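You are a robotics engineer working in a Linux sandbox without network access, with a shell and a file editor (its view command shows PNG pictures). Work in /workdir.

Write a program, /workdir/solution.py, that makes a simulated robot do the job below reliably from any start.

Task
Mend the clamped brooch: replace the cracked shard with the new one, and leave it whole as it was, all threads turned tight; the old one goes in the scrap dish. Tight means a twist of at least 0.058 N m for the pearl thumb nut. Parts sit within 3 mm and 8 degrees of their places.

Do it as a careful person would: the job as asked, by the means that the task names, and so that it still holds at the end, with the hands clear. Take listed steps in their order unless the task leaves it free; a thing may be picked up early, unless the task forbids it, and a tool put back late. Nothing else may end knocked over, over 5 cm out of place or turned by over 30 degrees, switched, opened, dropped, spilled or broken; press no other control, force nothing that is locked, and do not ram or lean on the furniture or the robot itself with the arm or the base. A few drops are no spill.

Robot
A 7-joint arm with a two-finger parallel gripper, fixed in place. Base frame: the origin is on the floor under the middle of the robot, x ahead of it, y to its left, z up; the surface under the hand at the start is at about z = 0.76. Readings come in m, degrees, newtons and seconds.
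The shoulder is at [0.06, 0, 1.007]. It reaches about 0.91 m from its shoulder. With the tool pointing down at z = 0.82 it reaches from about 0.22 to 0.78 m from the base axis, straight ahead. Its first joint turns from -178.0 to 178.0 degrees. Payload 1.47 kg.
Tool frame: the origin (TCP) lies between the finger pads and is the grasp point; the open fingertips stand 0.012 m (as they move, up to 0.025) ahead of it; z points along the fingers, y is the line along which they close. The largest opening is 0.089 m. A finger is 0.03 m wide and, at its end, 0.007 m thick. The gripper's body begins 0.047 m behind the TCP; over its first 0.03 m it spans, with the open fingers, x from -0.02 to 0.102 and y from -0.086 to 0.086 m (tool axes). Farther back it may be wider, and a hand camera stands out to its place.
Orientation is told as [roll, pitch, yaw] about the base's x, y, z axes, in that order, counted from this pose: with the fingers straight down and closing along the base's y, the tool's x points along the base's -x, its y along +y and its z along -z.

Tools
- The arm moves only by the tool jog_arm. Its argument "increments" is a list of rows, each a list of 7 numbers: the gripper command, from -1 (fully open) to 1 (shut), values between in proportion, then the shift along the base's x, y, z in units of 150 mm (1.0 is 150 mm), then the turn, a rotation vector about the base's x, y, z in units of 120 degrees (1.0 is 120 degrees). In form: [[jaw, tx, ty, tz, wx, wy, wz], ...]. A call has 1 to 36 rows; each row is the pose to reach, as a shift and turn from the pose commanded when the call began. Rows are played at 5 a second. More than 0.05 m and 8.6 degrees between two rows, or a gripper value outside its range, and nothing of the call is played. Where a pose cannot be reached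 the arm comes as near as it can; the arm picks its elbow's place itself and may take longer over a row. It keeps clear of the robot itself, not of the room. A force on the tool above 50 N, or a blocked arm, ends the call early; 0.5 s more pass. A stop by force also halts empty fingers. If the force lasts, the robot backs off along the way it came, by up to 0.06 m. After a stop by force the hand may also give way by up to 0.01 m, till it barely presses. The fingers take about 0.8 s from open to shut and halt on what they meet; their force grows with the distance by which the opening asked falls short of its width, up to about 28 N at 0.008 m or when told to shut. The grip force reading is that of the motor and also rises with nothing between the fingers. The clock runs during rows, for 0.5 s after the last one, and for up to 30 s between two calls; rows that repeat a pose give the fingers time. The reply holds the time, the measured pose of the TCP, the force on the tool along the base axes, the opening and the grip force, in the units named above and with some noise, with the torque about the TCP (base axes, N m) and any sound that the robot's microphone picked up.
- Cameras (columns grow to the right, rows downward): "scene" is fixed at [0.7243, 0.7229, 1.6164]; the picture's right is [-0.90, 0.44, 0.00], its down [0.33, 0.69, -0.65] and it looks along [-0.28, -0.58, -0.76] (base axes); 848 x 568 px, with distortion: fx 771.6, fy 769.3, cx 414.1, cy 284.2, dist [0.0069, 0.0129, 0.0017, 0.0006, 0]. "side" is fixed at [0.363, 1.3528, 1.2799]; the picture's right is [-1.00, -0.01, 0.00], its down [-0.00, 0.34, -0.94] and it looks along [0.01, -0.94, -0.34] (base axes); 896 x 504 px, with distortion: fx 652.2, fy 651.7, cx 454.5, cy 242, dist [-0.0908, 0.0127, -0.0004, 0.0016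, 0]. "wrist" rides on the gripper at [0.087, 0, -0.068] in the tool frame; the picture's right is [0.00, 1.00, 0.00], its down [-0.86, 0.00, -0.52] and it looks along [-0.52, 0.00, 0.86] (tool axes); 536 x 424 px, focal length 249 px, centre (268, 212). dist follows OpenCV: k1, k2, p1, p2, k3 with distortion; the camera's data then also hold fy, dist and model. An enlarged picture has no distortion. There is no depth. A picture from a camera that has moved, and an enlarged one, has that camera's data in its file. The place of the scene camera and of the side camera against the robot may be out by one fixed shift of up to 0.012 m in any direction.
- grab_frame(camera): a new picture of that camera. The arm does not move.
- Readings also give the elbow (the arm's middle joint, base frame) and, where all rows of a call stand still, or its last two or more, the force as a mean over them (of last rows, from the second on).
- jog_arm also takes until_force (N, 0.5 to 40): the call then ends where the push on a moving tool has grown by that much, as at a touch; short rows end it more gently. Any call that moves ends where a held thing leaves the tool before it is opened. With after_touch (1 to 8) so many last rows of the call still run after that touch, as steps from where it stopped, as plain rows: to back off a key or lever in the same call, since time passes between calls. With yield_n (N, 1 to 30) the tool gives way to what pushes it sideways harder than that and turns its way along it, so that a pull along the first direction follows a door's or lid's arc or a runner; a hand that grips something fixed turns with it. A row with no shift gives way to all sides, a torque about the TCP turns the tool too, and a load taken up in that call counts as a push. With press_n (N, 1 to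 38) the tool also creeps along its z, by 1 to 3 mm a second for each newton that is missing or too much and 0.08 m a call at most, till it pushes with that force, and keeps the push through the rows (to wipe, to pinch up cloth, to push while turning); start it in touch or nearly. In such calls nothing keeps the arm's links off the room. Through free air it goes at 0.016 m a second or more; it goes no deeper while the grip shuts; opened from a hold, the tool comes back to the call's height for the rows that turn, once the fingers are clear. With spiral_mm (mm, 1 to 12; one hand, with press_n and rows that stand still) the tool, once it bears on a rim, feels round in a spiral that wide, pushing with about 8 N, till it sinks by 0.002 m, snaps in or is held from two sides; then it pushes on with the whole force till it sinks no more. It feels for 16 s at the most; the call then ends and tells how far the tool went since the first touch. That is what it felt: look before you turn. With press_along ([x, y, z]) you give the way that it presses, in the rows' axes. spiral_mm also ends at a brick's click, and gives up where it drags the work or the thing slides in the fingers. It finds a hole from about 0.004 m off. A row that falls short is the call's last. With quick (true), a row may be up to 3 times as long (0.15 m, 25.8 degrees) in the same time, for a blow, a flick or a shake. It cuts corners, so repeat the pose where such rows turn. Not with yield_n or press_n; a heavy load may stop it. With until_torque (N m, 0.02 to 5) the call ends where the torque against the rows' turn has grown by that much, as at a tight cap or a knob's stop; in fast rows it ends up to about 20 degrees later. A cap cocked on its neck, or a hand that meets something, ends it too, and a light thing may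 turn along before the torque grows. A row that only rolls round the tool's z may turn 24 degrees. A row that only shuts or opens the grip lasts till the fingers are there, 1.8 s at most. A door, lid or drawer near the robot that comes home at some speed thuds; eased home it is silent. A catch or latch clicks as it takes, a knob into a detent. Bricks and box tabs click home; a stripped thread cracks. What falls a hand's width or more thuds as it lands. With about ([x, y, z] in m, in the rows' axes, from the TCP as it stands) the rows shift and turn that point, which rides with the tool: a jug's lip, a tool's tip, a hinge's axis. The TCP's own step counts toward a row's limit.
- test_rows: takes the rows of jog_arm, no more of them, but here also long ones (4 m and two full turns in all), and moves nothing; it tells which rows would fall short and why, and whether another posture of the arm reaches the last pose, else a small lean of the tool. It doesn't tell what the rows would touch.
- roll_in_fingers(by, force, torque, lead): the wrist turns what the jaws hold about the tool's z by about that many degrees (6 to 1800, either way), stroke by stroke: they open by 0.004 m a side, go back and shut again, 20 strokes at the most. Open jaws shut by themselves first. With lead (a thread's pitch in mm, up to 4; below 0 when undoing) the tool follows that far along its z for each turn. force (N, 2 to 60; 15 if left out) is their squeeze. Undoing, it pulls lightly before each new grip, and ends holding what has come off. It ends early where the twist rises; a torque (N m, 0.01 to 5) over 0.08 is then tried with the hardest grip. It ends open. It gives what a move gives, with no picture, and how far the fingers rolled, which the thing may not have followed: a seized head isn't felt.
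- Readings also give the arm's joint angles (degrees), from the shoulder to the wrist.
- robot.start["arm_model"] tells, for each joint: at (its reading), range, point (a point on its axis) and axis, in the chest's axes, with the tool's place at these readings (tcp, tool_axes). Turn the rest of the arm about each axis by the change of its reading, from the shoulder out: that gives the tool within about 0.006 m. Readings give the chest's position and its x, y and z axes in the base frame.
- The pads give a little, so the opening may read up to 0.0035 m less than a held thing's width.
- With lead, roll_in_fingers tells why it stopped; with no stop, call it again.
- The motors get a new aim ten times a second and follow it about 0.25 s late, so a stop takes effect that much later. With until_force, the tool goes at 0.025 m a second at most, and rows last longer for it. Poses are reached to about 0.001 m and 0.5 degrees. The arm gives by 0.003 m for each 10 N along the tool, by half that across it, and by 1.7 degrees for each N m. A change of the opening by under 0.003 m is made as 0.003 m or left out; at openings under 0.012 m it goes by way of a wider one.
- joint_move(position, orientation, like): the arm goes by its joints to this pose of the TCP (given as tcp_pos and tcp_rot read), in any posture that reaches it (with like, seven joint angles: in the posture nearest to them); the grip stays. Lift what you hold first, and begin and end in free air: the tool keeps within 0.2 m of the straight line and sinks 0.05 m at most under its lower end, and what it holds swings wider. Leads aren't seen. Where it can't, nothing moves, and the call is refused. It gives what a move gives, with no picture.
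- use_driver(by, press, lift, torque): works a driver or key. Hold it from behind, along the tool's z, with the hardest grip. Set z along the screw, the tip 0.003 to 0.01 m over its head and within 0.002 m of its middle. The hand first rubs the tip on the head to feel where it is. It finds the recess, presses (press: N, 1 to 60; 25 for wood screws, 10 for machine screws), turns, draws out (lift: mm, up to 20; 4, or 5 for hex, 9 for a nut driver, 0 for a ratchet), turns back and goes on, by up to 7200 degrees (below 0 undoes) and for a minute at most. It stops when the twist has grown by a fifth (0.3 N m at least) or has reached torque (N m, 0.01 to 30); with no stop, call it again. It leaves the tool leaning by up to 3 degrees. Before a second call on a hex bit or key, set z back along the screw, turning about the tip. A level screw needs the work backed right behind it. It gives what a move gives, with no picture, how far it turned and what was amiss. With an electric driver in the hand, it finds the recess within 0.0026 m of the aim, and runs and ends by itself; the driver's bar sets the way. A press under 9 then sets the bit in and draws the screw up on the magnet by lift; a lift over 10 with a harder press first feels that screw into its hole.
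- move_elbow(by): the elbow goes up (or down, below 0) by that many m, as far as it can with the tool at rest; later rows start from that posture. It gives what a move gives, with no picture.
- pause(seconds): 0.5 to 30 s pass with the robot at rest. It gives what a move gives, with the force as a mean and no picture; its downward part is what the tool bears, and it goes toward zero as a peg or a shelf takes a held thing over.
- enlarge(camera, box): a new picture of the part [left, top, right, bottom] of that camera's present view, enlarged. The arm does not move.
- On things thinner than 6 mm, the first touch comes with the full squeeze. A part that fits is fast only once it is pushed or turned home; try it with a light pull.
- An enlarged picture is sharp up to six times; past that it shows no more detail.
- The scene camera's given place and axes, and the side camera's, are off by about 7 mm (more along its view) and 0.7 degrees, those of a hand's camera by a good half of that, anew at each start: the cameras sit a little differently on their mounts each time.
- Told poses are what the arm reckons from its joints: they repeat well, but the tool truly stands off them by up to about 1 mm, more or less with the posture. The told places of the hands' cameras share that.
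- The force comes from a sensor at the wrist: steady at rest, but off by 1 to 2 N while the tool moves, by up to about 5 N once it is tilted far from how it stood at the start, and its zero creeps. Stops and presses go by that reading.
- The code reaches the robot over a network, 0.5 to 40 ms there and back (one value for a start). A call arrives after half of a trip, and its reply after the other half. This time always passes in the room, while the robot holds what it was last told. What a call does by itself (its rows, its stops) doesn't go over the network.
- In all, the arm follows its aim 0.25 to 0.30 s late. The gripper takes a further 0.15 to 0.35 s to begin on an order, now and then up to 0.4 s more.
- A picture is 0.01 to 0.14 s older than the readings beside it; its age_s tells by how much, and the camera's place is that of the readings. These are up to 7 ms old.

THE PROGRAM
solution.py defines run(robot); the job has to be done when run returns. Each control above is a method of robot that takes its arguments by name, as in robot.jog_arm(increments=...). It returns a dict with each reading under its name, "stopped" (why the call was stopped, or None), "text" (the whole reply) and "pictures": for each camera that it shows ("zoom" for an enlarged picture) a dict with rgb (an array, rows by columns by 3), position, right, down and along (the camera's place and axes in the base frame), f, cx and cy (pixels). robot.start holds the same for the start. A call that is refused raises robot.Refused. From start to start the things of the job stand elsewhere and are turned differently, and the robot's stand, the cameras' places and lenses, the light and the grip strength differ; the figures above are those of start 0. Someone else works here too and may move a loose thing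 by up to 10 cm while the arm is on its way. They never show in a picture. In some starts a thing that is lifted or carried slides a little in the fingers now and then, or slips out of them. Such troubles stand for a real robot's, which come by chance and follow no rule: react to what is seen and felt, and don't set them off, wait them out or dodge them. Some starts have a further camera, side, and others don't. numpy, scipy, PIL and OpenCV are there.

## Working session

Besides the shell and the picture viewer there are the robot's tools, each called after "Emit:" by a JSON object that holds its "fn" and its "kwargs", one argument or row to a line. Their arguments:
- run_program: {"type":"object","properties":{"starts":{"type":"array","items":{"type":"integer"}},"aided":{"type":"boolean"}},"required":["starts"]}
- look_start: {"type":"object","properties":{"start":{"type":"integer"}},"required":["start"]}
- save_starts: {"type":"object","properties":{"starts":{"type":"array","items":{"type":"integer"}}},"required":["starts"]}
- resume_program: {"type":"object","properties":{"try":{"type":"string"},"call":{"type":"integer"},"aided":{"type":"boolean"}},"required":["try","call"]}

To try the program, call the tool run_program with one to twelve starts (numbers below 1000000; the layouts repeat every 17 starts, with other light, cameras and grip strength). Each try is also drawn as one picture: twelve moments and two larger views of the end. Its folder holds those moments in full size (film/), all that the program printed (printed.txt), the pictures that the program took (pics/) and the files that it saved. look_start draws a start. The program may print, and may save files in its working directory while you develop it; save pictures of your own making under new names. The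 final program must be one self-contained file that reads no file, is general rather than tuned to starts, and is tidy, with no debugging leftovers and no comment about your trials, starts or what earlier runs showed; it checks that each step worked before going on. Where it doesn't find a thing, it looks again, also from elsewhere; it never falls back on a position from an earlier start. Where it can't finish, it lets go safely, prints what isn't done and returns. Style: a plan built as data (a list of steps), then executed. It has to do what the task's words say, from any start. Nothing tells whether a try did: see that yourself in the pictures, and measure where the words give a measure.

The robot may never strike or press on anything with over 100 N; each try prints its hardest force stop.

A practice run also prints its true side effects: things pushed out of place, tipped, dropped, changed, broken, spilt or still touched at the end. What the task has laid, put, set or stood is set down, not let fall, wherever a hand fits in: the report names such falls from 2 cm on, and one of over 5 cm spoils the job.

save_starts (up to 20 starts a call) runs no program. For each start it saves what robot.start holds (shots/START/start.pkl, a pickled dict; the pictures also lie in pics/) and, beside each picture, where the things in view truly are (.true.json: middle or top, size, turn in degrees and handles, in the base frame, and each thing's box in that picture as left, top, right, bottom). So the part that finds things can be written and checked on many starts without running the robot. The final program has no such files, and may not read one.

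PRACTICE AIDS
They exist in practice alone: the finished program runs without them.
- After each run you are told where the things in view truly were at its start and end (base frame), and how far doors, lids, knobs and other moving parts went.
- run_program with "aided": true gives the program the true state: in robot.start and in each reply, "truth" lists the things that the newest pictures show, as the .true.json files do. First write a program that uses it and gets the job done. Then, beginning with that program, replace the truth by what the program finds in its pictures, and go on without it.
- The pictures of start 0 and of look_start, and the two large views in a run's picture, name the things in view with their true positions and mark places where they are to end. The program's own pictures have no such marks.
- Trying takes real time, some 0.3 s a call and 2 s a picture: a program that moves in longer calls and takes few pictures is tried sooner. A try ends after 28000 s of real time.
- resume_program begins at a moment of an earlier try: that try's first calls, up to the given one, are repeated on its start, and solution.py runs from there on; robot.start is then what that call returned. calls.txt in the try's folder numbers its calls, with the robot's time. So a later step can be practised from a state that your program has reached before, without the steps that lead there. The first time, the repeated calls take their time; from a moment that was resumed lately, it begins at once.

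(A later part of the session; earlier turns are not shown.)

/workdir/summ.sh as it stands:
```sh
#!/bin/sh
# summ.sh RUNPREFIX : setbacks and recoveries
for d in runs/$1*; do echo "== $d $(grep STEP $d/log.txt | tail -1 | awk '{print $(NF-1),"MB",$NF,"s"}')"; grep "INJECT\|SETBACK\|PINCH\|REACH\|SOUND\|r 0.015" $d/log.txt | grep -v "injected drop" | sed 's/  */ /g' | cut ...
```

Emit:
{"fn": "run_program", "kwargs": {
  "starts": [500,501,502,503,504,505,506,507,508,509,510,511]
}}

```text
start 500: the program ran to its end; ended at 762 s after 356 calls; force stops 0; side effects: none; picture: runs/034_start500/film.png
truly, at the start (base frame, m): new shard middle [0.361, 0.491, 0.774], turned -92.0 degrees; jewelled spoon middle [0.45, 0.485, 0.798], turned -90.0 degrees; leaf spray middle [0.45, 0.513, 0.806], turned -90.0 degrees; pearl thumb nut middle [0.45, 0.533, 0.811], turned -90.0 degrees; pearl thumb nut middle [0.45, 0.493, 0.811], turned -90.0 degrees; cracked shard middle [0.45, 0.513, 0.793], turned -90.0 degrees; scrap dish top [0.334, 0.621, 0.764], turned -91.0 degrees; wood blank middle [0.55, 0.25, 0.763], turned -87.0 degrees; wood blank middle [0.55, 0.36, 0.763], turned -94.0 degrees; sponge middle [0.65, 0.27, 0.776]
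truly, at the end (base frame, m): new shard middle [0.451, 0.513, 0.793], turned -90.0 degrees; jewelled spoon middle [0.45, 0.486, 0.798], turned -90.0 degrees; leaf spray middle [0.45, 0.513, 0.806], turned -90.0 degrees; pearl thumb nut middle [0.45, 0.533, 0.811], turned -32.0 degrees; pearl thumb nut middle [0.45, 0.493, 0.811], turned -32.0 degrees; cracked shard middle [0.334, 0.621, 0.767], turned -93.0 degrees; scrap dish top [0.334, 0.621, 0.764], turned -91.0 degrees; shard rest middle [0.361, 0.491, 0.765], turned -96.0 degrees; scrap dish middle [0.334, 0.621, 0.768], turned -91.0 degrees; polishing cloth middle [0.61, 0.59, 0.761], its own corners [[0.532, 0.653, 0.761], [0.546, 0.515, 0.761], [0.684, 0.531, 0.761], [0.668, 0.668, 0.761]], 96% lying open; wood blank middle [0.55, 0.36, 0.763], turned -94.0 degrees; wood blank middle [0.55, 0.25, 0.763], turned -87.0 degrees; pliers middle [0.748, 0.568, 0.768], turned -85.0 degrees; sponge middle [0.65, 0.27, 0.776]; glue brush middle [0.735, 0.33, 0.765], turned -82.0 degrees; dial middle [0.85, 0.62, 0.808], turned to 0.0 degrees (shut 0.0, open 355.0)
truly, parts that move: dial turns from 0 (shut) to 355 (open) degrees: 0 at the start, 0 to 0 on the way, 0 at the end; cement box flap turns from 0 (shut) to 150 (open) degrees: -0 at the start, -0 to -0 on the way, -0 at the end
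The brooch is mended.

start 501: the program ran to its end; ended at 776 s after 356 calls; force stops 0; side effects: none; picture: runs/034_start501/film.png
truly, at the start (base frame, m): new shard middle [0.363, 0.296, 0.774], turned -71.0 degrees; jewelled spoon middle [0.45, 0.385, 0.798], turned -90.0 degrees; leaf spray middle [0.45, 0.413, 0.806], turned -90.0 degrees; pearl thumb nut middle [0.45, 0.433, 0.811], turned -90.0 degrees; pearl thumb nut middle [0.45, 0.393, 0.811], turned -90.0 degrees; cracked shard middle [0.45, 0.413, 0.793], turned -90.0 degrees; scrap dish top [0.338, 0.494, 0.764], turned -87.0 degrees; shard rest middle [0.363, 0.296, 0.765], turned -75.0 degrees; scrap dish middle [0.338, 0.494, 0.768], turned -87.0 degrees; wood blank middle [0.55, 0.26, 0.763], turned -94.0 degrees
truly, at the end (base frame, m): new shard middle [0.45, 0.413, 0.793], turned -90.0 degrees; jewelled spoon middle [0.45, 0.385, 0.798], turned -90.0 degrees; leaf spray middle [0.45, 0.412, 0.806], turned -90.0 degrees; pearl thumb nut middle [0.45, 0.433, 0.811], turned -34.0 degrees; pearl thumb nut middle [0.45, 0.393, 0.811], turned -32.0 degrees; cracked shard middle [0.338, 0.494, 0.767], turned -88.0 degrees; scrap dish top [0.338, 0.494, 0.764], turned -87.0 degrees; scrap dish middle [0.338, 0.494, 0.768], turned -87.0 degrees; shard rest middle [0.363, 0.296, 0.765], turned -75.0 degrees; polishing cloth middle [0.61, 0.49, 0.761], its own corners [[0.532, 0.553, 0.761], [0.546, 0.415, 0.761], [0.684, 0.431, 0.761], [0.668, 0.568, 0.761]], 96% lying open; wood blank middle [0.55, 0.26, 0.763], turned -94.0 degrees; wood blank middle [0.55, 0.15, 0.763], turned -87.0 degrees; pliers middle [0.748, 0.468, 0.768], turned -85.0 degrees; sponge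 middle [0.65, 0.17, 0.776]; glue brush middle [0.735, 0.23, 0.765], turned -82.0 degrees; dial middle [0.85, 0.52, 0.808], turned to 0.0 degrees (shut 0.0, open 355.0)
truly, parts that move: dial turns from 0 (shut) to 355 (open) degrees: 0 at the start, 0 to 0 on the way, 0 at the end; cement box flap turns from 0 (shut) to 150 (open) degrees: -0 at the start, -0 to -0 on the way, -0 at the end
The brooch is mended.

start 502: the program ran to its end; ended at 763 s after 354 calls; force stops 0; side effects: none; picture: runs/034_start502/film.png
truly, at the start (base frame, m): new shard middle [0.37, 0.419, 0.774], turned -70.0 degrees; jewelled spoon middle [0.5, 0.485, 0.798], turned -90.0 degrees; leaf spray middle [0.5, 0.513, 0.806], turned -90.0 degrees; pearl thumb nut middle [0.5, 0.533, 0.811], turned -90.0 degrees; pearl thumb nut middle [0.5, 0.493, 0.811], turned -90.0 degrees; cracked shard middle [0.5, 0.513, 0.793], turned -90.0 degrees; scrap dish top [0.368, 0.617, 0.764], turned -91.0 degrees; wood blank middle [0.6, 0.25, 0.763], turned -87.0 degrees
truly, at the end (base frame, m): new shard middle [0.5, 0.513, 0.793], turned -90.0 degrees; jewelled spoon middle [0.499, 0.486, 0.798], turned -90.0 degrees; leaf spray middle [0.5, 0.513, 0.806], turned -90.0 degrees; pearl thumb nut middle [0.5, 0.533, 0.811], turned -39.0 degrees; pearl thumb nut middle [0.5, 0.493, 0.811], turned -30.0 degrees; cracked shard middle [0.368, 0.618, 0.767], turned -92.0 degrees; scrap dish top [0.368, 0.617, 0.764], turned -91.0 degrees; shard rest middle [0.37, 0.419, 0.765], turned -74.0 degrees; scrap dish middle [0.368, 0.617, 0.768], turned -91.0 degrees; polishing cloth middle [0.66, 0.59, 0.761], its own corners [[0.582, 0.653, 0.761], [0.596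, 0.515, 0.761], [0.734, 0.531, 0.761], [0.718, 0.668, 0.761]], 96% lying open; wood blank middle [0.6, 0.36, 0.763], turned -94.0 degrees; wood blank middle [0.6, 0.25, 0.763], turned -87.0 degrees; pliers middle [0.798, 0.568, 0.768], turned -85.0 degrees; sponge middle [0.7, 0.27, 0.776]; glue brush middle [0.785, 0.33, 0.765], turned -82.0 degrees; dial middle [0.9, 0.62, 0.808], turned to 0.0 degrees (shut 0.0, open 355.0)
truly, parts that move: cement box flap turns from 0 (shut) to 150 (open) degrees: -0 at the start, -0 to -0 on the way, -0 at the end; dial turns from 0 (shut) to 355 (open) degrees: 0 at the start, 0 to 0 on the way, 0 at the end
The brooch is mended.

start 503: the program ran to its end; ended at 765 s after 353 calls; force stops 0; side effects: none; picture: runs/034_start503/film.png
truly, at the start (base frame, m): new shard middle [0.293, 0.34, 0.774], turned -97.0 degrees; jewelled spoon middle [0.4, 0.385, 0.798], turned -90.0 degrees; leaf spray middle [0.4, 0.413, 0.806], turned -90.0 degrees; pearl thumb nut middle [0.4, 0.433, 0.811], turned -90.0 degrees; pearl thumb nut middle [0.4, 0.393, 0.811], turned -90.0 degrees; cracked shard middle [0.4, 0.413, 0.793], turned -90.0 degrees; scrap dish top [0.314, 0.51, 0.764], turned -89.0 degrees; wood blank middle [0.5, 0.15, 0.763], turned -87.0 degrees; wood blank middle [0.5, 0.26, 0.763], turned -94.0 degrees; sponge middle [0.6, 0.17, 0.776]; shard rest middle [0.293, 0.34, 0.765], turned -101.0 degrees; cement box flap middle [0.67, -0.004, 0.771], turned to -0.0 degrees (shut 0.0, open 150.0)
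truly, at the end (base frame, m): new shard middle [0.4, 0.413, 0.793], turned -91.0 degrees; jewelled spoon middle [0.4, 0.385, 0.798], turned -90.0 degrees; leaf spray middle [0.4, 0.412, 0.806], turned -90.0 degrees; pearl thumb nut middle [0.4, 0.433, 0.811], turned -36.0 degrees; pearl thumb nut middle [0.4, 0.393, 0.811], turned -37.0 degrees; cracked shard middle [0.313, 0.51, 0.767], turned -90.0 degrees; scrap dish top [0.314, 0.51, 0.764], turned -89.0 degrees; scrap dish middle [0.314, 0.51, 0.768], turned -89.0 degrees; shard rest middle [0.293, 0.34, 0.765], turned -101.0 degrees; polishing cloth middle [0.56, 0.49, 0.761], its own corners [[0.482, 0.553, 0.761], [0.496, 0.415, 0.761], [0.634, 0.431, 0.761], [0.618, 0.568, 0.761]], 96% lying open; wood blank middle [0.5, 0.26, 0.763], turned -94.0 degrees; wood blank middle [0.5, 0.15, 0.763], turned -87.0 degrees; pliers middle [0.698, 0.468, 0.768], turned -85.0 degrees; sponge middle [0.6, 0.17, 0.776]; glue brush middle [0.685, 0.23, 0.765], turned -82.0 degrees; dial middle [0.8, 0.52, 0.808], turned to 0.0 degrees (shut 0.0, open 355.0)
truly, parts that move: cement box flap turns from 0 (shut) to 150 (open) degrees: -0 at the start, -0 to -0 on the way, -0 at the end; dial turns from 0 (shut) to 355 (open) degrees: 0 at the start, 0 to 0 on the way, 0 at the end
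The brooch is mended.

start 504: the program ran to its end; ended at 792 s after 376 calls; force stops 0; side effects: none; picture: runs/034_start504/film.png
truly, at the start (base frame, m): new shard middle [0.54, -0.02, 0.774], turned -131.0 degrees; jewelled spoon middle [0.626, -0.081, 0.798], turned -135.0 degrees; leaf spray middle [0.646, -0.061, 0.806], turned -135.0 degrees; pearl thumb nut middle [0.66, -0.047, 0.811], turned -135.0 degrees; pearl thumb nut middle [0.631, -0.076, 0.811], turned -135.0 degrees; cracked shard middle [0.646, -0.061, 0.793], turned -135.0 degrees; scrap dish top [0.646, 0.072, 0.764], turned -137.0 degrees; shard rest middle [0.54, -0.02, 0.765], turned -135.0 degrees; scrap dish middle [0.646, 0.072, 0.768], turned -137.0 degrees; wood blank middle [0.608, -0.24, 0.763], turned -139.0 degrees
truly, at the end (base frame, m): new shard middle [0.646, -0.061, 0.793], turned -135.0 degrees; jewelled spoon middle [0.627, -0.081, 0.798], turned -135.0 degrees; leaf spray middle [0.646, -0.061, 0.806], turned -135.0 degrees; pearl thumb nut middle [0.66, -0.047, 0.811], turned -73.0 degrees; pearl thumb nut middle [0.631, -0.076, 0.811], turned -59.0 degrees; cracked shard middle [0.646, 0.074, 0.767], turned -138.0 degrees; scrap dish top [0.645, 0.072, 0.764], turned -137.0 degrees; shard rest middle [0.54, -0.02, 0.765], turned -135.0 degrees; scrap dish middle [0.645, 0.072, 0.768], turned -137.0 degrees; polishing cloth middle [0.813, -0.12, 0.761], its own corners [[0.802, -0.02, 0.761], [0.715, -0.128, 0.761], [0.824, -0.214, 0.761], [0.91, -0.106, 0.761]], 96% lying open; wood blank middle [0.608, -0.24, 0.763], turned -139.0 degrees; wood blank middle [0.53, -0.318, 0.763], turned -132.0 degrees; pliers middle [0.895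, -0.233, 0.768], turned -130.0 degrees; sponge middle [0.615, -0.375, 0.776]; glue brush middle [0.718, -0.392, 0.765], turned -127.0 degrees; dial middle [1.004, -0.269, 0.808], turned to 0.0 degrees (shut 0.0, open 355.0)
truly, parts that move: dial turns from 0 (shut) to 355 (open) degrees: 0 at the start, 0 to 0 on the way, 0 at the end; cement box flap turns from 0 (shut) to 150 (open) degrees: -0 at the start, -0 to -0 on the way, -0 at the end
The brooch is mended.

start 505: the program ran to its end; ended at 759 s after 363 calls; force stops 0; side effects: none; picture: runs/034_start505/film.png
truly, at the start (base frame, m): new shard middle [0.328, 0.431, 0.774], turned -101.0 degrees; jewelled spoon middle [0.45, 0.435, 0.798], turned -90.0 degrees; leaf spray middle [0.45, 0.463, 0.806], turned -90.0 degrees; pearl thumb nut middle [0.45, 0.483, 0.811], turned -90.0 degrees; pearl thumb nut middle [0.45, 0.443, 0.811], turned -90.0 degrees; cracked shard middle [0.45, 0.463, 0.793], turned -90.0 degrees; scrap dish top [0.319, 0.558, 0.764], turned -76.0 degrees; scrap dish middle [0.319, 0.558, 0.768], turned -76.0 degrees; shard rest middle [0.328, 0.431, 0.765], turned -105.0 degrees
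truly, at the end (base frame, m): new shard middle [0.45, 0.463, 0.793], turned -90.0 degrees; jewelled spoon middle [0.45, 0.436, 0.798], turned -90.0 degrees; leaf spray middle [0.45, 0.463, 0.806], turned -90.0 degrees; pearl thumb nut middle [0.45, 0.483, 0.811], turned -41.0 degrees; pearl thumb nut middle [0.45, 0.443, 0.811], turned -28.0 degrees; cracked shard middle [0.319, 0.558, 0.767], turned -78.0 degrees; scrap dish top [0.319, 0.558, 0.764], turned -76.0 degrees; shard rest middle [0.328, 0.431, 0.765], turned -105.0 degrees; scrap dish middle [0.319, 0.558, 0.768], turned -76.0 degrees; polishing cloth middle [0.61, 0.54, 0.761], its own corners [[0.532, 0.603, 0.761], [0.546, 0.465, 0.761], [0.684, 0.481, 0.761], [0.668, 0.618, 0.761]], 96% lying open; wood blank middle [0.55, 0.31, 0.763], turned -94.0 degrees; wood blank middle [0.55, 0.2, 0.763], turned -87.0 degrees; pliers middle [0.748, 0.518, 0.768], turned -85.0 degrees; sponge middle [0.65, 0.22, 0.776]; glue brush middle [0.735, 0.28, 0.765], turned -82.0 degrees; dial middle [0.85, 0.57, 0.808], turned to 0.0 degrees (shut 0.0, open 355.0)
truly, parts that move: dial turns from 0 (shut) to 355 (open) degrees: 0 at the start, 0 to 0 on the way, 0 at the end; cement box flap turns from 0 (shut) to 150 (open) degrees: -0 at the start, -0 to -0 on the way, -0 at the end
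The brooch is mended.

start 506: the program ran to its end; ended at 1093 s after 521 calls; force stops 0; side effects: none; picture: runs/034_start506/film.png
truly, at the start (base frame, m): new shard middle [0.372, 0.333, 0.774], turned -78.0 degrees; jewelled spoon middle [0.45, 0.385, 0.798], turned -90.0 degrees; leaf spray middle [0.45, 0.413, 0.806], turned -90.0 degrees; pearl thumb nut middle [0.45, 0.433, 0.811], turned -90.0 degrees; pearl thumb nut middle [0.45, 0.393, 0.811], turned -90.0 degrees; cracked shard middle [0.45, 0.413, 0.793], turned -90.0 degrees; scrap dish top [0.338, 0.515, 0.764], turned -72.0 degrees; wood blank middle [0.55, 0.15, 0.763], turned -87.0 degrees; wood blank middle [0.55, 0.26, 0.763], turned -94.0 degrees
truly, at the end (base frame, m): new shard middle [0.372, 0.333, 0.774], turned -78.0 degrees; jewelled spoon middle [0.417, 0.056, 0.765], turned -90.0 degrees; leaf spray middle [0.313, 0.219, 0.766], turned -90.0 degrees; pearl thumb nut middle [0.529, 0.364, 0.768], turned -69.0 degrees; pearl thumb nut middle [0.297, 0.395, 0.768], turned -60.0 degrees; cracked shard middle [0.45, 0.413, 0.793], turned -90.0 degrees; scrap dish top [0.338, 0.515, 0.764], turned -72.0 degrees; wood blank middle [0.55, 0.15, 0.763], turned -87.0 degrees; wood blank middle [0.55, 0.26, 0.763], turned -94.0 degrees; sponge middle [0.65, 0.17, 0.776]; shard rest middle [0.372, 0.333, 0.765], turned -82.0 degrees; cement box flap middle [0.72, -0.004, 0.771], turned to -0.0 degrees (shut 0.0, open 150.0); glue brush middle [0.735, 0.23, 0.765], turned -82.0 degrees; cement box middle [0.767, -0.028, 0.783], turned -27.0 degrees; paper sheet middle [0.68, -0.202, 0.76], its own corners [[0.541, -0.025, 0.76], [0.541, -0.38, 0.76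], [0.82, -0.38, 0.76], [0.82, -0.025, 0.76]], 100% lying open
truly, parts that move: dial turns from 0 (shut) to 355 (open) degrees: 0 at the start, 0 to 0 on the way, 0 at the end; cement box flap turns from 0 (shut) to 150 (open) degrees: -0 at the start, -0 to -0 on the way, -0 at the end
set aside spoon: stopped in row 7: the held thing left the tool; the commanded pose is now the measured one
set aside spoon: the spoon still lies askew
set aside spoon: the spoon still lies askew
set aside spoon: the spoon still lies askew
set aside spoon: stopped in row 9: the held thing left the tool; the commanded pose is now the measured one
Not done: set aside spoon, scrap cracked shard, mount new shard, mount spoon, mount leaf spray, screw on inner nut, screw on outer nut, prove tight inner nut, prove tight outer nut, inspect

start 507: the program ran to its end; ended at 758 s after 351 calls; force stops 0; side effects: none; picture: runs/034_start507/film.png
truly, at the start (base frame, m): new shard middle [0.287, 0.445, 0.774], turned -70.0 degrees; jewelled spoon middle [0.4, 0.485, 0.798], turned -90.0 degrees; leaf spray middle [0.4, 0.513, 0.806], turned -90.0 degrees; pearl thumb nut middle [0.4, 0.533, 0.811], turned -90.0 degrees; pearl thumb nut middle [0.4, 0.493, 0.811], turned -90.0 degrees; cracked shard middle [0.4, 0.513, 0.793], turned -90.0 degrees; scrap dish top [0.304, 0.605, 0.764], turned -81.0 degrees; shard rest middle [0.287, 0.445, 0.765], turned -74.0 degrees; wood blank middle [0.5, 0.25, 0.763], turned -87.0 degrees; wood blank middle [0.5, 0.36, 0.763], turned -94.0 degrees; scrap dish middle [0.304, 0.605, 0.768], turned -81.0 degrees; sponge middle [0.6, 0.27, 0.776]
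truly, at the end (base frame, m): new shard middle [0.4, 0.513, 0.793], turned -90.0 degrees; jewelled spoon middle [0.4, 0.485, 0.798], turned -90.0 degrees; leaf spray middle [0.401, 0.513, 0.806], turned -90.0 degrees; pearl thumb nut middle [0.4, 0.533, 0.811], turned -15.0 degrees; pearl thumb nut middle [0.4, 0.493, 0.811], turned -22.0 degrees; cracked shard middle [0.304, 0.605, 0.767], turned -82.0 degrees; scrap dish top [0.304, 0.605, 0.764], turned -81.0 degrees; shard rest middle [0.287, 0.445, 0.765], turned -74.0 degrees; scrap dish middle [0.304, 0.605, 0.768], turned -81.0 degrees; polishing cloth middle [0.56, 0.59, 0.761], its own corners [[0.482, 0.653, 0.761], [0.496, 0.515, 0.761], [0.634, 0.531, 0.761], [0.618, 0.668, 0.761]], 96% lying open; wood blank middle [0.5, 0.36, 0.763], turned -94.0 degrees; wood blank middle [0.5, 0.25, 0.763], turned -87.0 degrees; pliers middle [0.698, 0.568, 0.768], turned -85.0 degrees; sponge middle [0.6, 0.27, 0.776]; glue brush middle [0.685, 0.33, 0.765], turned -82.0 degrees; dial middle [0.8, 0.62, 0.808], turned to 0.0 degrees (shut 0.0, open 355.0)
truly, parts that move: dial turns from 0 (shut) to 355 (open) degrees: 0 at the start, 0 to 0 on the way, 0 at the end; cement box flap turns from 0 (shut) to 150 (open) degrees: -0 at the start, -0 to -0 on the way, -0 at the end
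The brooch is mended.

start 508: the program ran to its end; ended at 765 s after 354 calls; force stops 0; side effects: none; picture: runs/034_start508/film.png
truly, at the start (base frame, m): new shard middle [0.414, 0.315, 0.774], turned -105.0 degrees; jewelled spoon middle [0.5, 0.385, 0.798], turned -90.0 degrees; leaf spray middle [0.5, 0.413, 0.806], turned -90.0 degrees; pearl thumb nut middle [0.5, 0.433, 0.811], turned -90.0 degrees; pearl thumb nut middle [0.5, 0.393, 0.811], turned -90.0 degrees; cracked shard middle [0.5, 0.413, 0.793], turned -90.0 degrees; scrap dish top [0.402, 0.509, 0.764], turned -82.0 degrees; shard rest middle [0.414, 0.315, 0.765], turned -109.0 degrees; scrap dish middle [0.402, 0.509, 0.768], turned -82.0 degrees; wood blank middle [0.6, 0.26, 0.763], turned -94.0 degrees; wood blank middle [0.6, 0.15, 0.763], turned -87.0 degrees
truly, at the end (base frame, m): new shard middle [0.501, 0.413, 0.793], turned -90.0 degrees; jewelled spoon middle [0.5, 0.386, 0.798], turned -90.0 degrees; leaf spray middle [0.5, 0.414, 0.806], turned -90.0 degrees; pearl thumb nut middle [0.5, 0.433, 0.811], turned -38.0 degrees; pearl thumb nut middle [0.5, 0.393, 0.811], turned -28.0 degrees; cracked shard middle [0.402, 0.509, 0.767], turned -83.0 degrees; scrap dish top [0.402, 0.509, 0.764], turned -82.0 degrees; shard rest middle [0.414, 0.315, 0.765], turned -109.0 degrees; scrap dish middle [0.402, 0.509, 0.768], turned -82.0 degrees; polishing cloth middle [0.66, 0.49, 0.761], its own corners [[0.582, 0.553, 0.761], [0.596, 0.415, 0.761], [0.734, 0.431, 0.761], [0.718, 0.568, 0.761]], 96% lying open; wood blank middle [0.6, 0.26, 0.763], turned -94.0 degrees; wood blank middle [0.6, 0.15, 0.763], turned -87.0 degrees; pliers middle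 [0.798, 0.468, 0.768], turned -85.0 degrees; sponge middle [0.7, 0.17, 0.776]; glue brush middle [0.785, 0.23, 0.765], turned -82.0 degrees; dial middle [0.9, 0.52, 0.808], turned to 0.0 degrees (shut 0.0, open 355.0)
truly, parts that move: dial turns from 0 (shut) to 355 (open) degrees: 0 at the start, 0 to 0 on the way, 0 at the end; cement box flap turns from 0 (shut) to 150 (open) degrees: -0 at the start, -0 to -0 on the way, -0 at the end
The brooch is mended.

start 509: the program ran to its end; ended at 774 s after 354 calls; force stops 0; side effects: none; picture: runs/034_start509/film.png
truly, at the start (base frame, m): new shard middle [0.296, 0.478, 0.774], turned -83.0 degrees; jewelled spoon middle [0.4, 0.485, 0.798], turned -90.0 degrees; leaf spray middle [0.4, 0.513, 0.806], turned -90.0 degrees; pearl thumb nut middle [0.4, 0.533, 0.811], turned -90.0 degrees; pearl thumb nut middle [0.4, 0.493, 0.811], turned -90.0 degrees; cracked shard middle [0.4, 0.513, 0.793], turned -90.0 degrees; scrap dish top [0.309, 0.619, 0.764], turned -90.0 degrees; wood blank middle [0.5, 0.25, 0.763], turned -87.0 degrees; wood blank middle [0.5, 0.36, 0.763], turned -94.0 degrees; sponge middle [0.6, 0.27, 0.776]; shard rest middle [0.296, 0.478, 0.765], turned -87.0 degrees; glue brush middle [0.685, 0.33, 0.765], turned -82.0 degrees
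truly, at the end (base frame, m): new shard middle [0.401, 0.513, 0.793], turned -90.0 degrees; jewelled spoon middle [0.4, 0.486, 0.798], turned -90.0 degrees; leaf spray middle [0.4, 0.513, 0.806], turned -90.0 degrees; pearl thumb nut middle [0.4, 0.533, 0.811], turned -35.0 degrees; pearl thumb nut middle [0.4, 0.493, 0.811], turned -23.0 degrees; cracked shard middle [0.31, 0.62, 0.767], turned -91.0 degrees; scrap dish top [0.309, 0.619, 0.764], turned -90.0 degrees; shard rest middle [0.296, 0.478, 0.765], turned -87.0 degrees; scrap dish middle [0.309, 0.619, 0.768], turned -90.0 degrees; polishing cloth middle [0.56, 0.59, 0.761], its own corners [[0.482, 0.653, 0.761], [0.496, 0.515, 0.761], [0.634, 0.531, 0.761], [0.618, 0.668, 0.761]], 96% lying open; wood blank middle [0.5, 0.36, 0.763], turned -94.0 degrees; wood blank middle [0.5, 0.25, 0.763], turned -87.0 degrees; pliers middle [0.698, 0.568, 0.768], turned -85.0 degrees; sponge middle [0.6, 0.27, 0.776]; glue brush middle [0.685, 0.33, 0.765], turned -82.0 degrees; dial middle [0.8, 0.62, 0.808], turned to 0.0 degrees (shut 0.0, open 355.0)
truly, parts that move: dial turns from 0 (shut) to 355 (open) degrees: 0 at the start, 0 to 0 on the way, 0 at the end; cement box flap turns from 0 (shut) to 150 (open) degrees: -0 at the start, -0 to -0 on the way, -0 at the end
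The brooch is mended.

start 510: the program ran to its end; ended at 760 s after 355 calls; force stops 0; side effects: none; picture: runs/034_start510/film.png
truly, at the start (base frame, m): new shard middle [0.352, 0.211, 0.774], turned -79.0 degrees; jewelled spoon middle [0.45, 0.335, 0.798], turned -90.0 degrees; leaf spray middle [0.45, 0.363, 0.806], turned -90.0 degrees; pearl thumb nut middle [0.45, 0.383, 0.811], turned -90.0 degrees; pearl thumb nut middle [0.45, 0.343, 0.811], turned -90.0 degrees; cracked shard middle [0.45, 0.363, 0.793], turned -90.0 degrees; scrap dish top [0.341, 0.446, 0.764], turned -87.0 degrees; shard rest middle [0.352, 0.211, 0.765], turned -83.0 degrees; scrap dish middle [0.341, 0.446, 0.768], turned -87.0 degrees; wood blank middle [0.55, 0.21, 0.763], turned -94.0 degrees; wood blank middle [0.55, 0.1, 0.763], turned -87.0 degrees; polishing cloth middle [0.61, 0.44, 0.761], its own corners [[0.532, 0.503, 0.761], [0.546, 0.365, 0.761], [0.684, 0.381, 0.761], [0.668, 0.518, 0.761]], 96% lying open
truly, at the end (base frame, m): new shard middle [0.45, 0.363, 0.793], turned -90.0 degrees; jewelled spoon middle [0.451, 0.336, 0.798], turned -90.0 degrees; leaf spray middle [0.451, 0.363, 0.806], turned -90.0 degrees; pearl thumb nut middle [0.45, 0.383, 0.811], turned -32.0 degrees; pearl thumb nut middle [0.45, 0.343, 0.811], turned -34.0 degrees; cracked shard middle [0.341, 0.446, 0.767], turned -89.0 degrees; scrap dish top [0.341, 0.446, 0.764], turned -87.0 degrees; scrap dish middle [0.341, 0.446, 0.768], turned -87.0 degrees; polishing cloth middle [0.61, 0.44, 0.761], its own corners [[0.532, 0.503, 0.761], [0.546, 0.365, 0.761], [0.684, 0.381, 0.761], [0.668, 0.518, 0.761]], 96% lying open; shard rest middle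 [0.352, 0.211, 0.765], turned -83.0 degrees; wood blank middle [0.55, 0.21, 0.763], turned -94.0 degrees; wood blank middle [0.55, 0.1, 0.763], turned -87.0 degrees; pliers middle [0.748, 0.418, 0.768], turned -85.0 degrees; sponge middle [0.65, 0.12, 0.776]; glue brush middle [0.735, 0.18, 0.765], turned -82.0 degrees; dial middle [0.85, 0.47, 0.808], turned to 0.0 degrees (shut 0.0, open 355.0)
truly, parts that move: dial turns from 0 (shut) to 355 (open) degrees: 0 at the start, 0 to 0 on the way, 0 at the end; cement box flap turns from 0 (shut) to 150 (open) degrees: -0 at the start, -0 to -0 on the way, -0 at the end
The brooch is mended.

start 511: the program ran to its end; ended at 765 s after 354 calls; force stops 0; side effects: none; picture: runs/034_start511/film.png
truly, at the start (base frame, m): new shard middle [0.4, 0.498, 0.774], turned -71.0 degrees; jewelled spoon middle [0.5, 0.485, 0.798], turned -90.0 degrees; leaf spray middle [0.5, 0.513, 0.806], turned -90.0 degrees; pearl thumb nut middle [0.5, 0.533, 0.811], turned -90.0 degrees; pearl thumb nut middle [0.5, 0.493, 0.811], turned -90.0 degrees; cracked shard middle [0.5, 0.513, 0.793], turned -90.0 degrees; scrap dish top [0.375, 0.616, 0.764], turned -97.0 degrees; wood blank middle [0.6, 0.25, 0.763], turned -87.0 degrees; shard rest middle [0.4, 0.498, 0.765], turned -75.0 degrees; wood blank middle [0.6, 0.36, 0.763], turned -94.0 degrees
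truly, at the end (base frame, m): new shard middle [0.501, 0.513, 0.793], turned -90.0 degrees; jewelled spoon middle [0.5, 0.485, 0.798], turned -90.0 degrees; leaf spray middle [0.5, 0.513, 0.806], turned -90.0 degrees; pearl thumb nut middle [0.5, 0.533, 0.811], turned -36.0 degrees; pearl thumb nut middle [0.5, 0.493, 0.811], turned -35.0 degrees; cracked shard middle [0.374, 0.617, 0.767], turned -98.0 degrees; scrap dish top [0.375, 0.616, 0.764], turned -97.0 degrees; shard rest middle [0.4, 0.498, 0.765], turned -75.0 degrees; scrap dish middle [0.375, 0.616, 0.768], turned -97.0 degrees; polishing cloth middle [0.66, 0.59, 0.761], its own corners [[0.582, 0.653, 0.761], [0.596, 0.515, 0.761], [0.734, 0.531, 0.761], [0.718, 0.668, 0.761]], 96% lying open; wood blank middle [0.6, 0.36, 0.763], turned -94.0 degrees; wood blank middle [0.6, 0.25, 0.763], turned -87.0 degrees; pliers middle [0.798, 0.568, 0.768], turned -85.0 degrees; sponge middle [0.7, 0.27, 0.776]; glue brush middle [0.785, 0.33, 0.765], turned -82.0 degrees; dial middle [0.9, 0.62, 0.808], turned to 0.0 degrees (shut 0.0, open 355.0)
truly, parts that move: cement box flap turns from 0 (shut) to 150 (open) degrees: -0 at the start, -0 to -0 on the way, -0 at the end; dial turns from 0 (shut) to 355 (open) degrees: 0 at the start, 0 to 0 on the way, 0 at the end
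The brooch is mended.
```

```bash
cd /workdir && ./summ.sh 034 | grep -v "is mended"; grep -n "STEP set aside spoon" -A110 runs/034_start506/log.txt | sed 's/  */ /g' | cut -c1-175
```

```text
== runs/034_start500 297 MB 758.8 s
== runs/034_start501 297 MB 772.6 s
== runs/034_start502 297 MB 759.5 s
== runs/034_start503 297 MB 761.6 s
== runs/034_start504 297 MB 788.8 s
== runs/034_start505 306 MB 755.8 s
== runs/034_start506 306 MB 1087.7 s
SETBACK set aside spoon: stopped in row 7: the held thing left the tool; the commanded pose is now the measured one
 ANYHOW r 0.015 [0.62, 0.62, 0.62, 0.62, 0.58] [334.6 191.6 767.5] yaw 95 tilt 6 n [-9.2 -3.4 99.5]
 PINCH at [-55. -0. 2.7] open 27 roll 5 turn 5 lay 1 room 0.3
 ANYHOW r 0.015 [0.61, 0.61, 0.61, 0.61, 0.61] [415.5 56.1 767.5] yaw 90 tilt 4 n [-7.2 -2. 99.7]
 PINCH at [-15. 0. 2.7] open 27 roll 4 turn 0 lay 1 room 1.7
 ANYHOW r 0.015 [0.62, 0.62, 0.62, 0.62, 0.61] [415.2 55.7 767.7] yaw 90 tilt 5 n [-8.2 -2.3 99.6]
 PINCH at [-15. -0. 2.7] open 27 roll 5 turn 0 lay 1 room 1.7
 ANYHOW r 0.015 [0.61, 0.61, 0.61, 0.61, 0.61] [414.7 56.3 767.8] yaw 90 tilt 5 n [-8.2 -2.5 99.6]
 PINCH at [-15. 0. 2.7] open 27 roll 5 turn 0 lay 1 room 1.9
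SETBACK set aside spoon: the spoon still lies askew
 ANYHOW r 0.015 [0.62, 0.62, 0.62, 0.62, 0.61] [415.3 56. 767.5] yaw 90 tilt 5 n [-8.8 -2.5 99.6]
 PINCH at [-15. -0. 2.7] open 27 roll 5 turn 0 lay 1 room 1.4
 ANYHOW r 0.015 [0.61, 0.61, 0.61, 0.61, 0.61] [415.4 55.9 767.5] yaw 90 tilt 5 n [-8.5 -2.5 99.6]
 PINCH at [-15. 0. 2.7] open 27 roll 5 turn 0 lay 1 room 1.5
 ANYHOW r 0.015 [0.59, 0.59, 0.59, 0.59, 0.59] [414.9 56.2 767.6] yaw 90 tilt 5 n [-8.7 -2.2 99.6]
 PINCH at [-15. -0. 2.7] open 27 roll 5 turn 0 lay 1 room 1.5
 ANYHOW r 0.015 [0.62, 0.62, 0.62, 0.62, 0.62] [415.3 56. 767.7] yaw 90 tilt 5 n [-8.8 -2.4 99.6]
 PINCH at [-15. -0. 2.7] open 27 roll 5 turn 0 lay 1 room 1.6
SETBACK set aside spoon: the spoon still lies askew
 ANYHOW r 0.015 [0.61, 0.61, 0.61, 0.61, 0.61] [413.9 55.1 767.7] yaw 90 tilt 5 n [-8.4 -2.3 99.6]
 PINCH at [-15. -0. 2.7] open 27 roll 5 turn 0 lay 1 room 1.7
 ANYHOW r 0.015 [0.62, 0.62, 0.62, 0.62, 0.62] [414.2 55.7 768. ] yaw 90 tilt 5 n [-9.2 -2.4 99.5]
 PINCH at [-15. -0. 2.7] open 27 roll 5 turn 0 lay 1 room 1.8
 ANYHOW r 0.015 [0.6, 0.6, 0.6, 0.6, 0.6] [414.2 56.6 767.6] yaw 90 tilt 6 n [-9.4 -2.3 99.5]
 PINCH at [-15. -0. 2.7] open 27 roll 5 turn 0 lay 1 room 1.4
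 ANYHOW r 0.015 [0.6, 0.6, 0.6, 0.6, 0.6] [415.2 56.4 767.8] yaw 90 tilt 5 n [-8.2 -2.4 99.6]
 PINCH at [-15. -0. 2.7] open 27 roll 5 turn 0 lay 1 room 1.8
SETBACK set aside spoon: the spoon still lies askew
 ANYHOW r 0.015 [0.62, 0.62, 0.62, 0.62, 0.62] [414.4 55.5 767.9] yaw 90 tilt 5 n [-7.7 -2.3 99.7]
 PINCH at [-15. 0. 2.7] open 27 roll 4 turn 0 lay 1 room 2.0
SETBACK set aside spoon: stopped in row 9: the held thing left the tool; the commanded pose is now the measured one
SETBACK Not done: set aside spoon, scrap cracked shard, mount new shard, mount spoon, mount leaf spray, screw on inner nut, screw on outer nut, prove 
== runs/034_start507 306 MB 754.9 s
== runs/034_start508 306 MB 761.3 s
== runs/034_start509 295 MB 770.7 s
== runs/034_start510 297 MB 756.3 s
== runs/034_start511 295 MB 761.7 s
171:STEP set aside spoon after call 142 MB 306 329.4
172- jog 143 330.1 1 [] z 58.9 e [0.1 0. 0.2] F [-0.2, 0.4, -0.4] w 0.0188 0.0 
173- jog 144 330.9 1 [] z 98.0 e [-0.5 -0.1 -0.1] F [0.0, 0.3, -0.5] w 0.0188 0.1 
174- jog 145 332.7 6 [] z 97.4 e [ 1. -0. -0.7] F [0.2, 0.2, -0.3] w 0.0188 0.0 
175- jog 146 333.4 1 [] z 86.6 e [-0.2 -0.3 0.5] F [0.4, 0.5, -0.2] w 0.0188 0.0 
176- jog 147 338.2 21 ['until_force'] z 62.3 e [ 0.5 -0. 0.2] F [0.4, 0.6, 0.0] w 0.0188 0.1 
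177- jog 148 339.6 1 [] z 62.4 e [ 0.5 -0. 0.3] F [0.4, 0.5, 0.1] w 0.0068 27.3 
178- LOOK 15 call 149
179- find SPOON [0.79, 0.79, 0.23, 0.27] 0.88 [449.8 413.6 797.1] [ 0. -0.5 -0.1]
180- jog 150 342.0 9 [] z 86.5 e [-0.1 -0.1 0.4] F [0.2, 0.4, -0.6] w 0.0068 27.4 
181- jog 151 343.0 1 [] z 97.9 e [-0.5 -0.4 -0.2] F [0.3, 0.2, -0.9] w 0.0068 27.5 
182- jog 152 344.9 7 [] z 98.2 e [0. 0.3 0.1] F [0.5, 0.3, -0.3] w 0.0 22.6 stopped in row 7: the held thing left the tool; the commande
183-SETBACK set aside spoon: stopped in row 7: the held thing left the tool; the commanded pose is now the measured one
184- jog 154 347.6 1 [] z 98.1 e [ 0. -0.2 -0.1] F [0.3, 0.3, -0.3] w 0.0061 0.0 
185- jog 155 348.4 1 [] z 98.1 e [-0. -0.2 -0.1] F [0.4, 0.3, -0.3] w 0.0061 0.0 
186- jog 156 350.5 8 [] z 170.1 e [-1. -0.1 0. ] F [0.1, 0.1, -0.3] w 0.0061 0.0 
187- jog 157 351.9 1 [] z 170.1 e [-0.5 -0.2 0. ] F [0.3, 0.4, -0.3] w 0.0887 0.0 
188- LOOK 16 call 158
189- jog 159 354.1 8 [] z 170.4 e [-0. 0. 0.3] F [0.1, 0.4, -0.6] w 0.0887 0.2 
190- LOOK 17 call 160
191- jog 161 356.3 8 [] z 169.9 e [-0. -0.4 -0.2] F [0.2, 0.5, -0.5] w 0.0887 0.1 
192- LOOK 18 call 162
193- ANYHOW r 0.1 [0.69, 0.69, 0.69, 0.69, 0.62] [334.4 191.2 767.4] yaw 95 tilt 9 n [-14.4 -5.4 98.8]
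194- jog 163 369.8 15 [] z 130.1 e [-0.1 0.2 0. ] F [0.3, 0.3, -0.2] w 0.0887 0.0 
195- LOOK 19 call 164
196- jog 165 372.0 8 [] z 129.9 e [ 0.3 0.1 -0.2] F [0.1, 0.3, -0.4] w 0.0887 0.0 
197- LOOK 20 call 166
198- jog 167 374.2 8 [] z 130.3 e [0.2 0.6 0.2] F [-0.1, 0.5, -0.3] w 0.0887 0.0 
199- LOOK 21 call 168
200- ANYHOW r 0.015 [0.62, 0.62, 0.62, 0.62, 0.58] [334.6 191.6 767.5] yaw 95 tilt 6 n [-9.2 -3.4 99.5]
201- TRUTH []
202- PINCH at [-55. -0. 2.7] open 27 roll 5 turn 5 lay 1 room 0.3
203- jog 169 382.3 1 [] z 130.2 e [0.1 0.5 0.1] F [0.3, 0.7, -0.7] w 0.0272 0.1 
204- jog 170 384.2 7 [] z 97.9 e [-0.6 -0.2 -0.2] F [0.3, 0.7, -0.3] w 0.0272 0.0 
205- jog 171 385.2 2 [] z 54.2 e [-0.3 -0.3 -0.2] F [0.1, 0.5, -0.6] w 0.0272 0.0 
206- jog 172 391.0 26 ['until_force'] z 26.8 e [-0.5 -0.2 2.3] F [0.3, 0.1, 0.3] w 0.0272 0.0 stopped in row 26: the force on the tool changed by as much 
207- jog 173 391.8 1 [] z 27.4 e [-0.4 0. -0.4] F [0.2, 0.2, -0.2] w 0.0272 0.1 
208- jog 174 393.4 1 [] z 27.4 e [-0.4 -0.1 -0.4] F [0.3, 0.3, -0.4] w 0.0101 27.8 
209- jog 175 395.7 9 [] z 52.2 e [-0.6 0.2 0.4] F [0.0, 0.2, -0.7] w 0.0101 27.8 
210- jog 176 397.1 3 [] z 154.5 e [-0.6 -0.5 0. ] F [0.2, 0.5, -0.7] w 0.0101 27.6 
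211- jog 177 399.4 4 [] z 154.4 e [-0.1 1. -0.1] F [0.3, 0.4, -0.4] w 0.0101 28.0 
212- jog 178 401.2 2 [] z 85.8 e [ 0.1 0.1 -0.4] F [0.1, 0.6, -0.6] w 0.0101 27.1 
213- jog 179 402.1 2 [] z 43.9 e [-0.2 0.2 -0.3] F [-0.3, 0.6, -1.5] w 0.0101 27.8 
214- jog 180 405.8 24 ['until_force'] z 28.5 e [ 0.6 0.3 12.3] F [-0.2, 0.6, 0.0] w 0.0101 28.1 stopped in row 16: the force on the tool changed by as much 
215- jog 181 407.4 1 [] z 28.5 e [0.6 0.3 0. ] F [0.0, 0.5, -0.5] w 0.0167 0.1 
216- jog 182 408.5 3 [] z 59.0 e [0.4 0.1 0.5] F [0.1, 0.6, -0.6] w 0.0167 0.1 
217- jog 183 409.3 1 [] z 98.3 e [0.2 0.5 0.2] F [-0.3, 0.3, -0.5] w 0.0167 0.1 
218- jog 184 410.2 1 [] z 112.6 e [ 0.1 -0.3 0.5] F [0.1, 0.3, -0.5] w 0.0167 0.1 
219- jog 185 411.5 1 [] z 112.2 e [ 0.1 -0.2 0.1] F [0.1, 0.4, -0.6] w 0.0883 0.1 
220- LOOK 22 call 186
221- find SPOON [0.59, 0.59, 0.51, 0.45] 0.5 [415.7 83. 762.1] [-0.3 0.5 0.3]
222- jog 187 413.8 8 [] z 169.9 e [ 0.5 -0. -0.2] F [0.2, 0.4, -0.4] w 0.0883 0.1 
223- LOOK 23 call 188
224- jog 189 416.1 8 [] z 170.3 e [ 0.2 -0.4 0.2] F [0.0, 0.4, -0.6] w 0.0883 0.1 
225- LOOK 24 call 190
226- jog 191 418.2 8 [] z 170.2 e [-0. 0.2 0.1] F [0.2, 0.4, -0.4] w 0.0883 0.0 
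227- LOOK 25 call 192
228- ANYHOW r 0.1 [0.65, 0.65, 0.65, 0.65, 0.65] [415.6 56.3 767.5] yaw 90 tilt 6 n [-10.3 -3.2 99.4]
229- jog 193 430.6 15 [] z 130.2 e [0.6 0.2 0.1] F [0.4, -0.1, -0.4] w 0.0883 0.0 
230- LOOK 26 call 194
231- jog 195 432.8 8 [] z 129.8 e [-0.2 -0. -0.3] F [0.2, 0.4, -0.5] w 0.0883 0.0 
232- LOOK 27 call 196
233- jog 197 435.0 8 [] z 130.0 e [-0. -0. -0.1] F [-0.1, 0.3, -0.5] w 0.0883 0.0 
234- LOOK 28 call 198
235- ANYHOW r 0.015 [0.61, 0.61, 0.61, 0.61, 0.61] [415.5 56.1 767.5] yaw 90 tilt 4 n [-7.2 -2. 99.7]
236- TRUTH []
237- PINCH at [-15. 0. 2.7] open 27 roll 4 turn 0 lay 1 room 1.7
238- jog 199 443.3 1 [] z 130.0 e [-0. -0.1 -0.1] F [-0.1, 0.4, -0.5] w 0.0268 0.1 
239- jog 200 445.4 8 [] z 97.5 e [-0.4 -0.1 -0.6] F [0.2, 0.5, -0.4] w 0.0268 0.1 
240- jog 201 446.4 2 [] z 55.3 e [ 0.3 0.7 -0.1] F [0.3, 0.6, -0.4] w 0.0268 0.1 
241- jog 202 452.3 25 ['until_force'] z 26.4 e [-0.3 -0.4 0.9] F [0.2, 0.8, 0.8] w 0.0268 0.2 stopped in row 25: the force on the tool changed by as much 
242- jog 203 453.0 1 [] z 27.1 e [-0.5 -0.5 -0.3] F [0.1, 0.4, -0.3] w 0.0268 0.1 
243- jog 204 454.4 1 [] z 27.2 e [-0.1 0.4 -0.2] F [0.2, 0.5, -0.4] w 0.0137 28.2 
244- jog 205 456.8 9 [] z 51.6 e [-0.5 0.3 0.2] F [0.1, 0.2, -1.0] w 0.0137 28.1 
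245- jog 206 457.8 1 [] z 84.8 e [-0.4 -0.1 -0. ] F [0.5, 0.5, -0.5] w 0.0137 27.8 
246- jog 207 458.8 2 [] z 42.6 e [ 0.1 0.3 -0.2] F [0.0, 0.5, -1.3] w 0.0137 27.8 
247- jog 208 462.2 24 ['until_force'] z 28.1 e [ 0.3 -0.3 13.3] F [0.2, 0.5, 0.2] w 0.0137 27.6 stopped in row 14: the force on the tool changed by as much 
248- jog 209 463.4 1 [] z 28.1 e [ 0.3 -0.3 0. ] F [-0.1, 0.6, -0.3] w 0.0203 0.1 
249- jog 210 464.7 4 [] z 58.4 e [-0.2 -0.1 0.3] F [-0.1, 0.6, -0.5] w 0.0203 0.1 
250- jog 211 465.7 2 [] z 98.4 e [-0.6 -0.2 0.3] F [-0.2, 0.1, -0.4] w 0.0203 0.0 
251- jog 212 466.6 2 [] z 111.4 e [-0.6 -0.5 -0.7] F [0.1, 0.5, -0.8] w 0.0203 0.1 
252- jog 213 468.2 1 [] z 112.5 e [0.3 0.2 0.4] F [0.2, 0.7, -0.8] w 0.0887 0.1 
253- LOOK 29 call 214
254- find SPOON [0.56, 0.55, 0.46, 0.42] 0.5 [415.2 83.2 762.1] [-0.1 0.9 0.3]
255- jog 215 470.6 8 [] z 170.6 e [-0.1 0.2 0.5] F [-0.2, 0.6, -0.6] w 0.0887 0.0 
256- LOOK 30 call 216
257- jog 217 472.8 8 [] z 170.1 e [-0.1 0.2 0. ] F [0.3, 0.3, -0.4] w 0.0887 0.1 
258- LOOK 31 call 218
259- jog 219 475.0 8 [] z 170.4 e [-0. -0.1 0.3] F [0.0, 0.2, -0.4] w 0.0887 0.1 
260- LOOK 32 call 220
261- ANYHOW r 0.1 [0.64, 0.64, 0.64, 0.64, 0.64] [415.1 55.6 768.3] yaw 90 tilt 4 n [-5.8 -2.8 99.8]
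262- jog 221 487.4 15 [] z 129.7 e [ 0.1 -0.6 -0.4] F [-0.1, 0.3, -0.9] w 0.0887 0.0 
263- LOOK 33 call 222
264- jog 223 489.6 8 [] z 129.7 e [ 0.4 -0.4 -0.4] F [0.0, 0.5, -0.6] w 0.0887 0.1 
265- LOOK 34 call 224
266- jog 225 491.8 8 [] z 129.9 e [ 0.2 -0.3 -0.2] F [0.0, 0.3, -0.6] w 0.0887 0.1 
267- LOOK 35 call 226
268- ANYHOW r 0.015 [0.62, 0.62, 0.62, 0.62, 0.61] [415.2 55.7 767.7] yaw 90 tilt 5 n [-8.2 -2.3 99.6]
269- TRUTH []
270- PINCH at [-15. -0. 2.7] open 27 roll 5 turn 0 lay 1 room 1.7
271- jog 227 499.9 1 [] z 129.9 e [ 0.2 -0.2 -0.2] F [0.0, 0.3, -0.6] w 0.0268 0.1 
272- jog 228 502.1 8 [] z 98.2 e [-0.4 0.5 0.1] F [-0.4, 0.6, -0.5] w 0.0268 0.0 
273- jog 229 503.0 2 [] z 55.4 e [-0.3 0.5 -0.1] F [-0.2, 0.5, -0.6] w 0.0268 0.1 
274- jog 230 509.0 25 ['until_force'] z 26.6 e [-0.3 0. 1. ] F [0.0, 0.2, -0.1] w 0.0268 0.1 stopped in row 25: the force on the tool changed by as much 
275- jog 231 509.8 1 [] z 27.5 e [-0.4 0. -0.1] F [-0.1, 0.4, -0.4] w 0.0268 0.1 
276- jog 232 511.1 1 [] z 27.5 e [-0.4 0.1 -0.1] F [-0.1, 0.5, -0.3] w 0.0137 27.7 
277- jog 233 513.5 9 [] z 51.4 e [-0.2 0.1 -0.2] F [-0.1, 0.3, -1.0] w 0.0137 27.7 
278- jog 234 514.5 1 [] z 84.1 e [-0. -0.2 -0.7] F [0.5, 0.2, -0.6] w 0.0137 27.9 
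279- jog 235 515.5 2 [] z 42.8 e [-0.1 0.5 -0. ] F [0.1, 0.1, -0.8] w 0.0137 28.2 
280- jog 236 518.5 24 ['until_force'] z 30.7 e [ 0.3 0.5 15.9] F [0.2, 0.0, -0.6] w 0.0137 28.0 stopped in row 12: the force on the tool changed by as much 
281- jog 237 520.0 1 [] z 30.8 e [-0.3 -0.2 0.1] F [0.0, 0.3, -0.6] w 0.0203 0.1 
```

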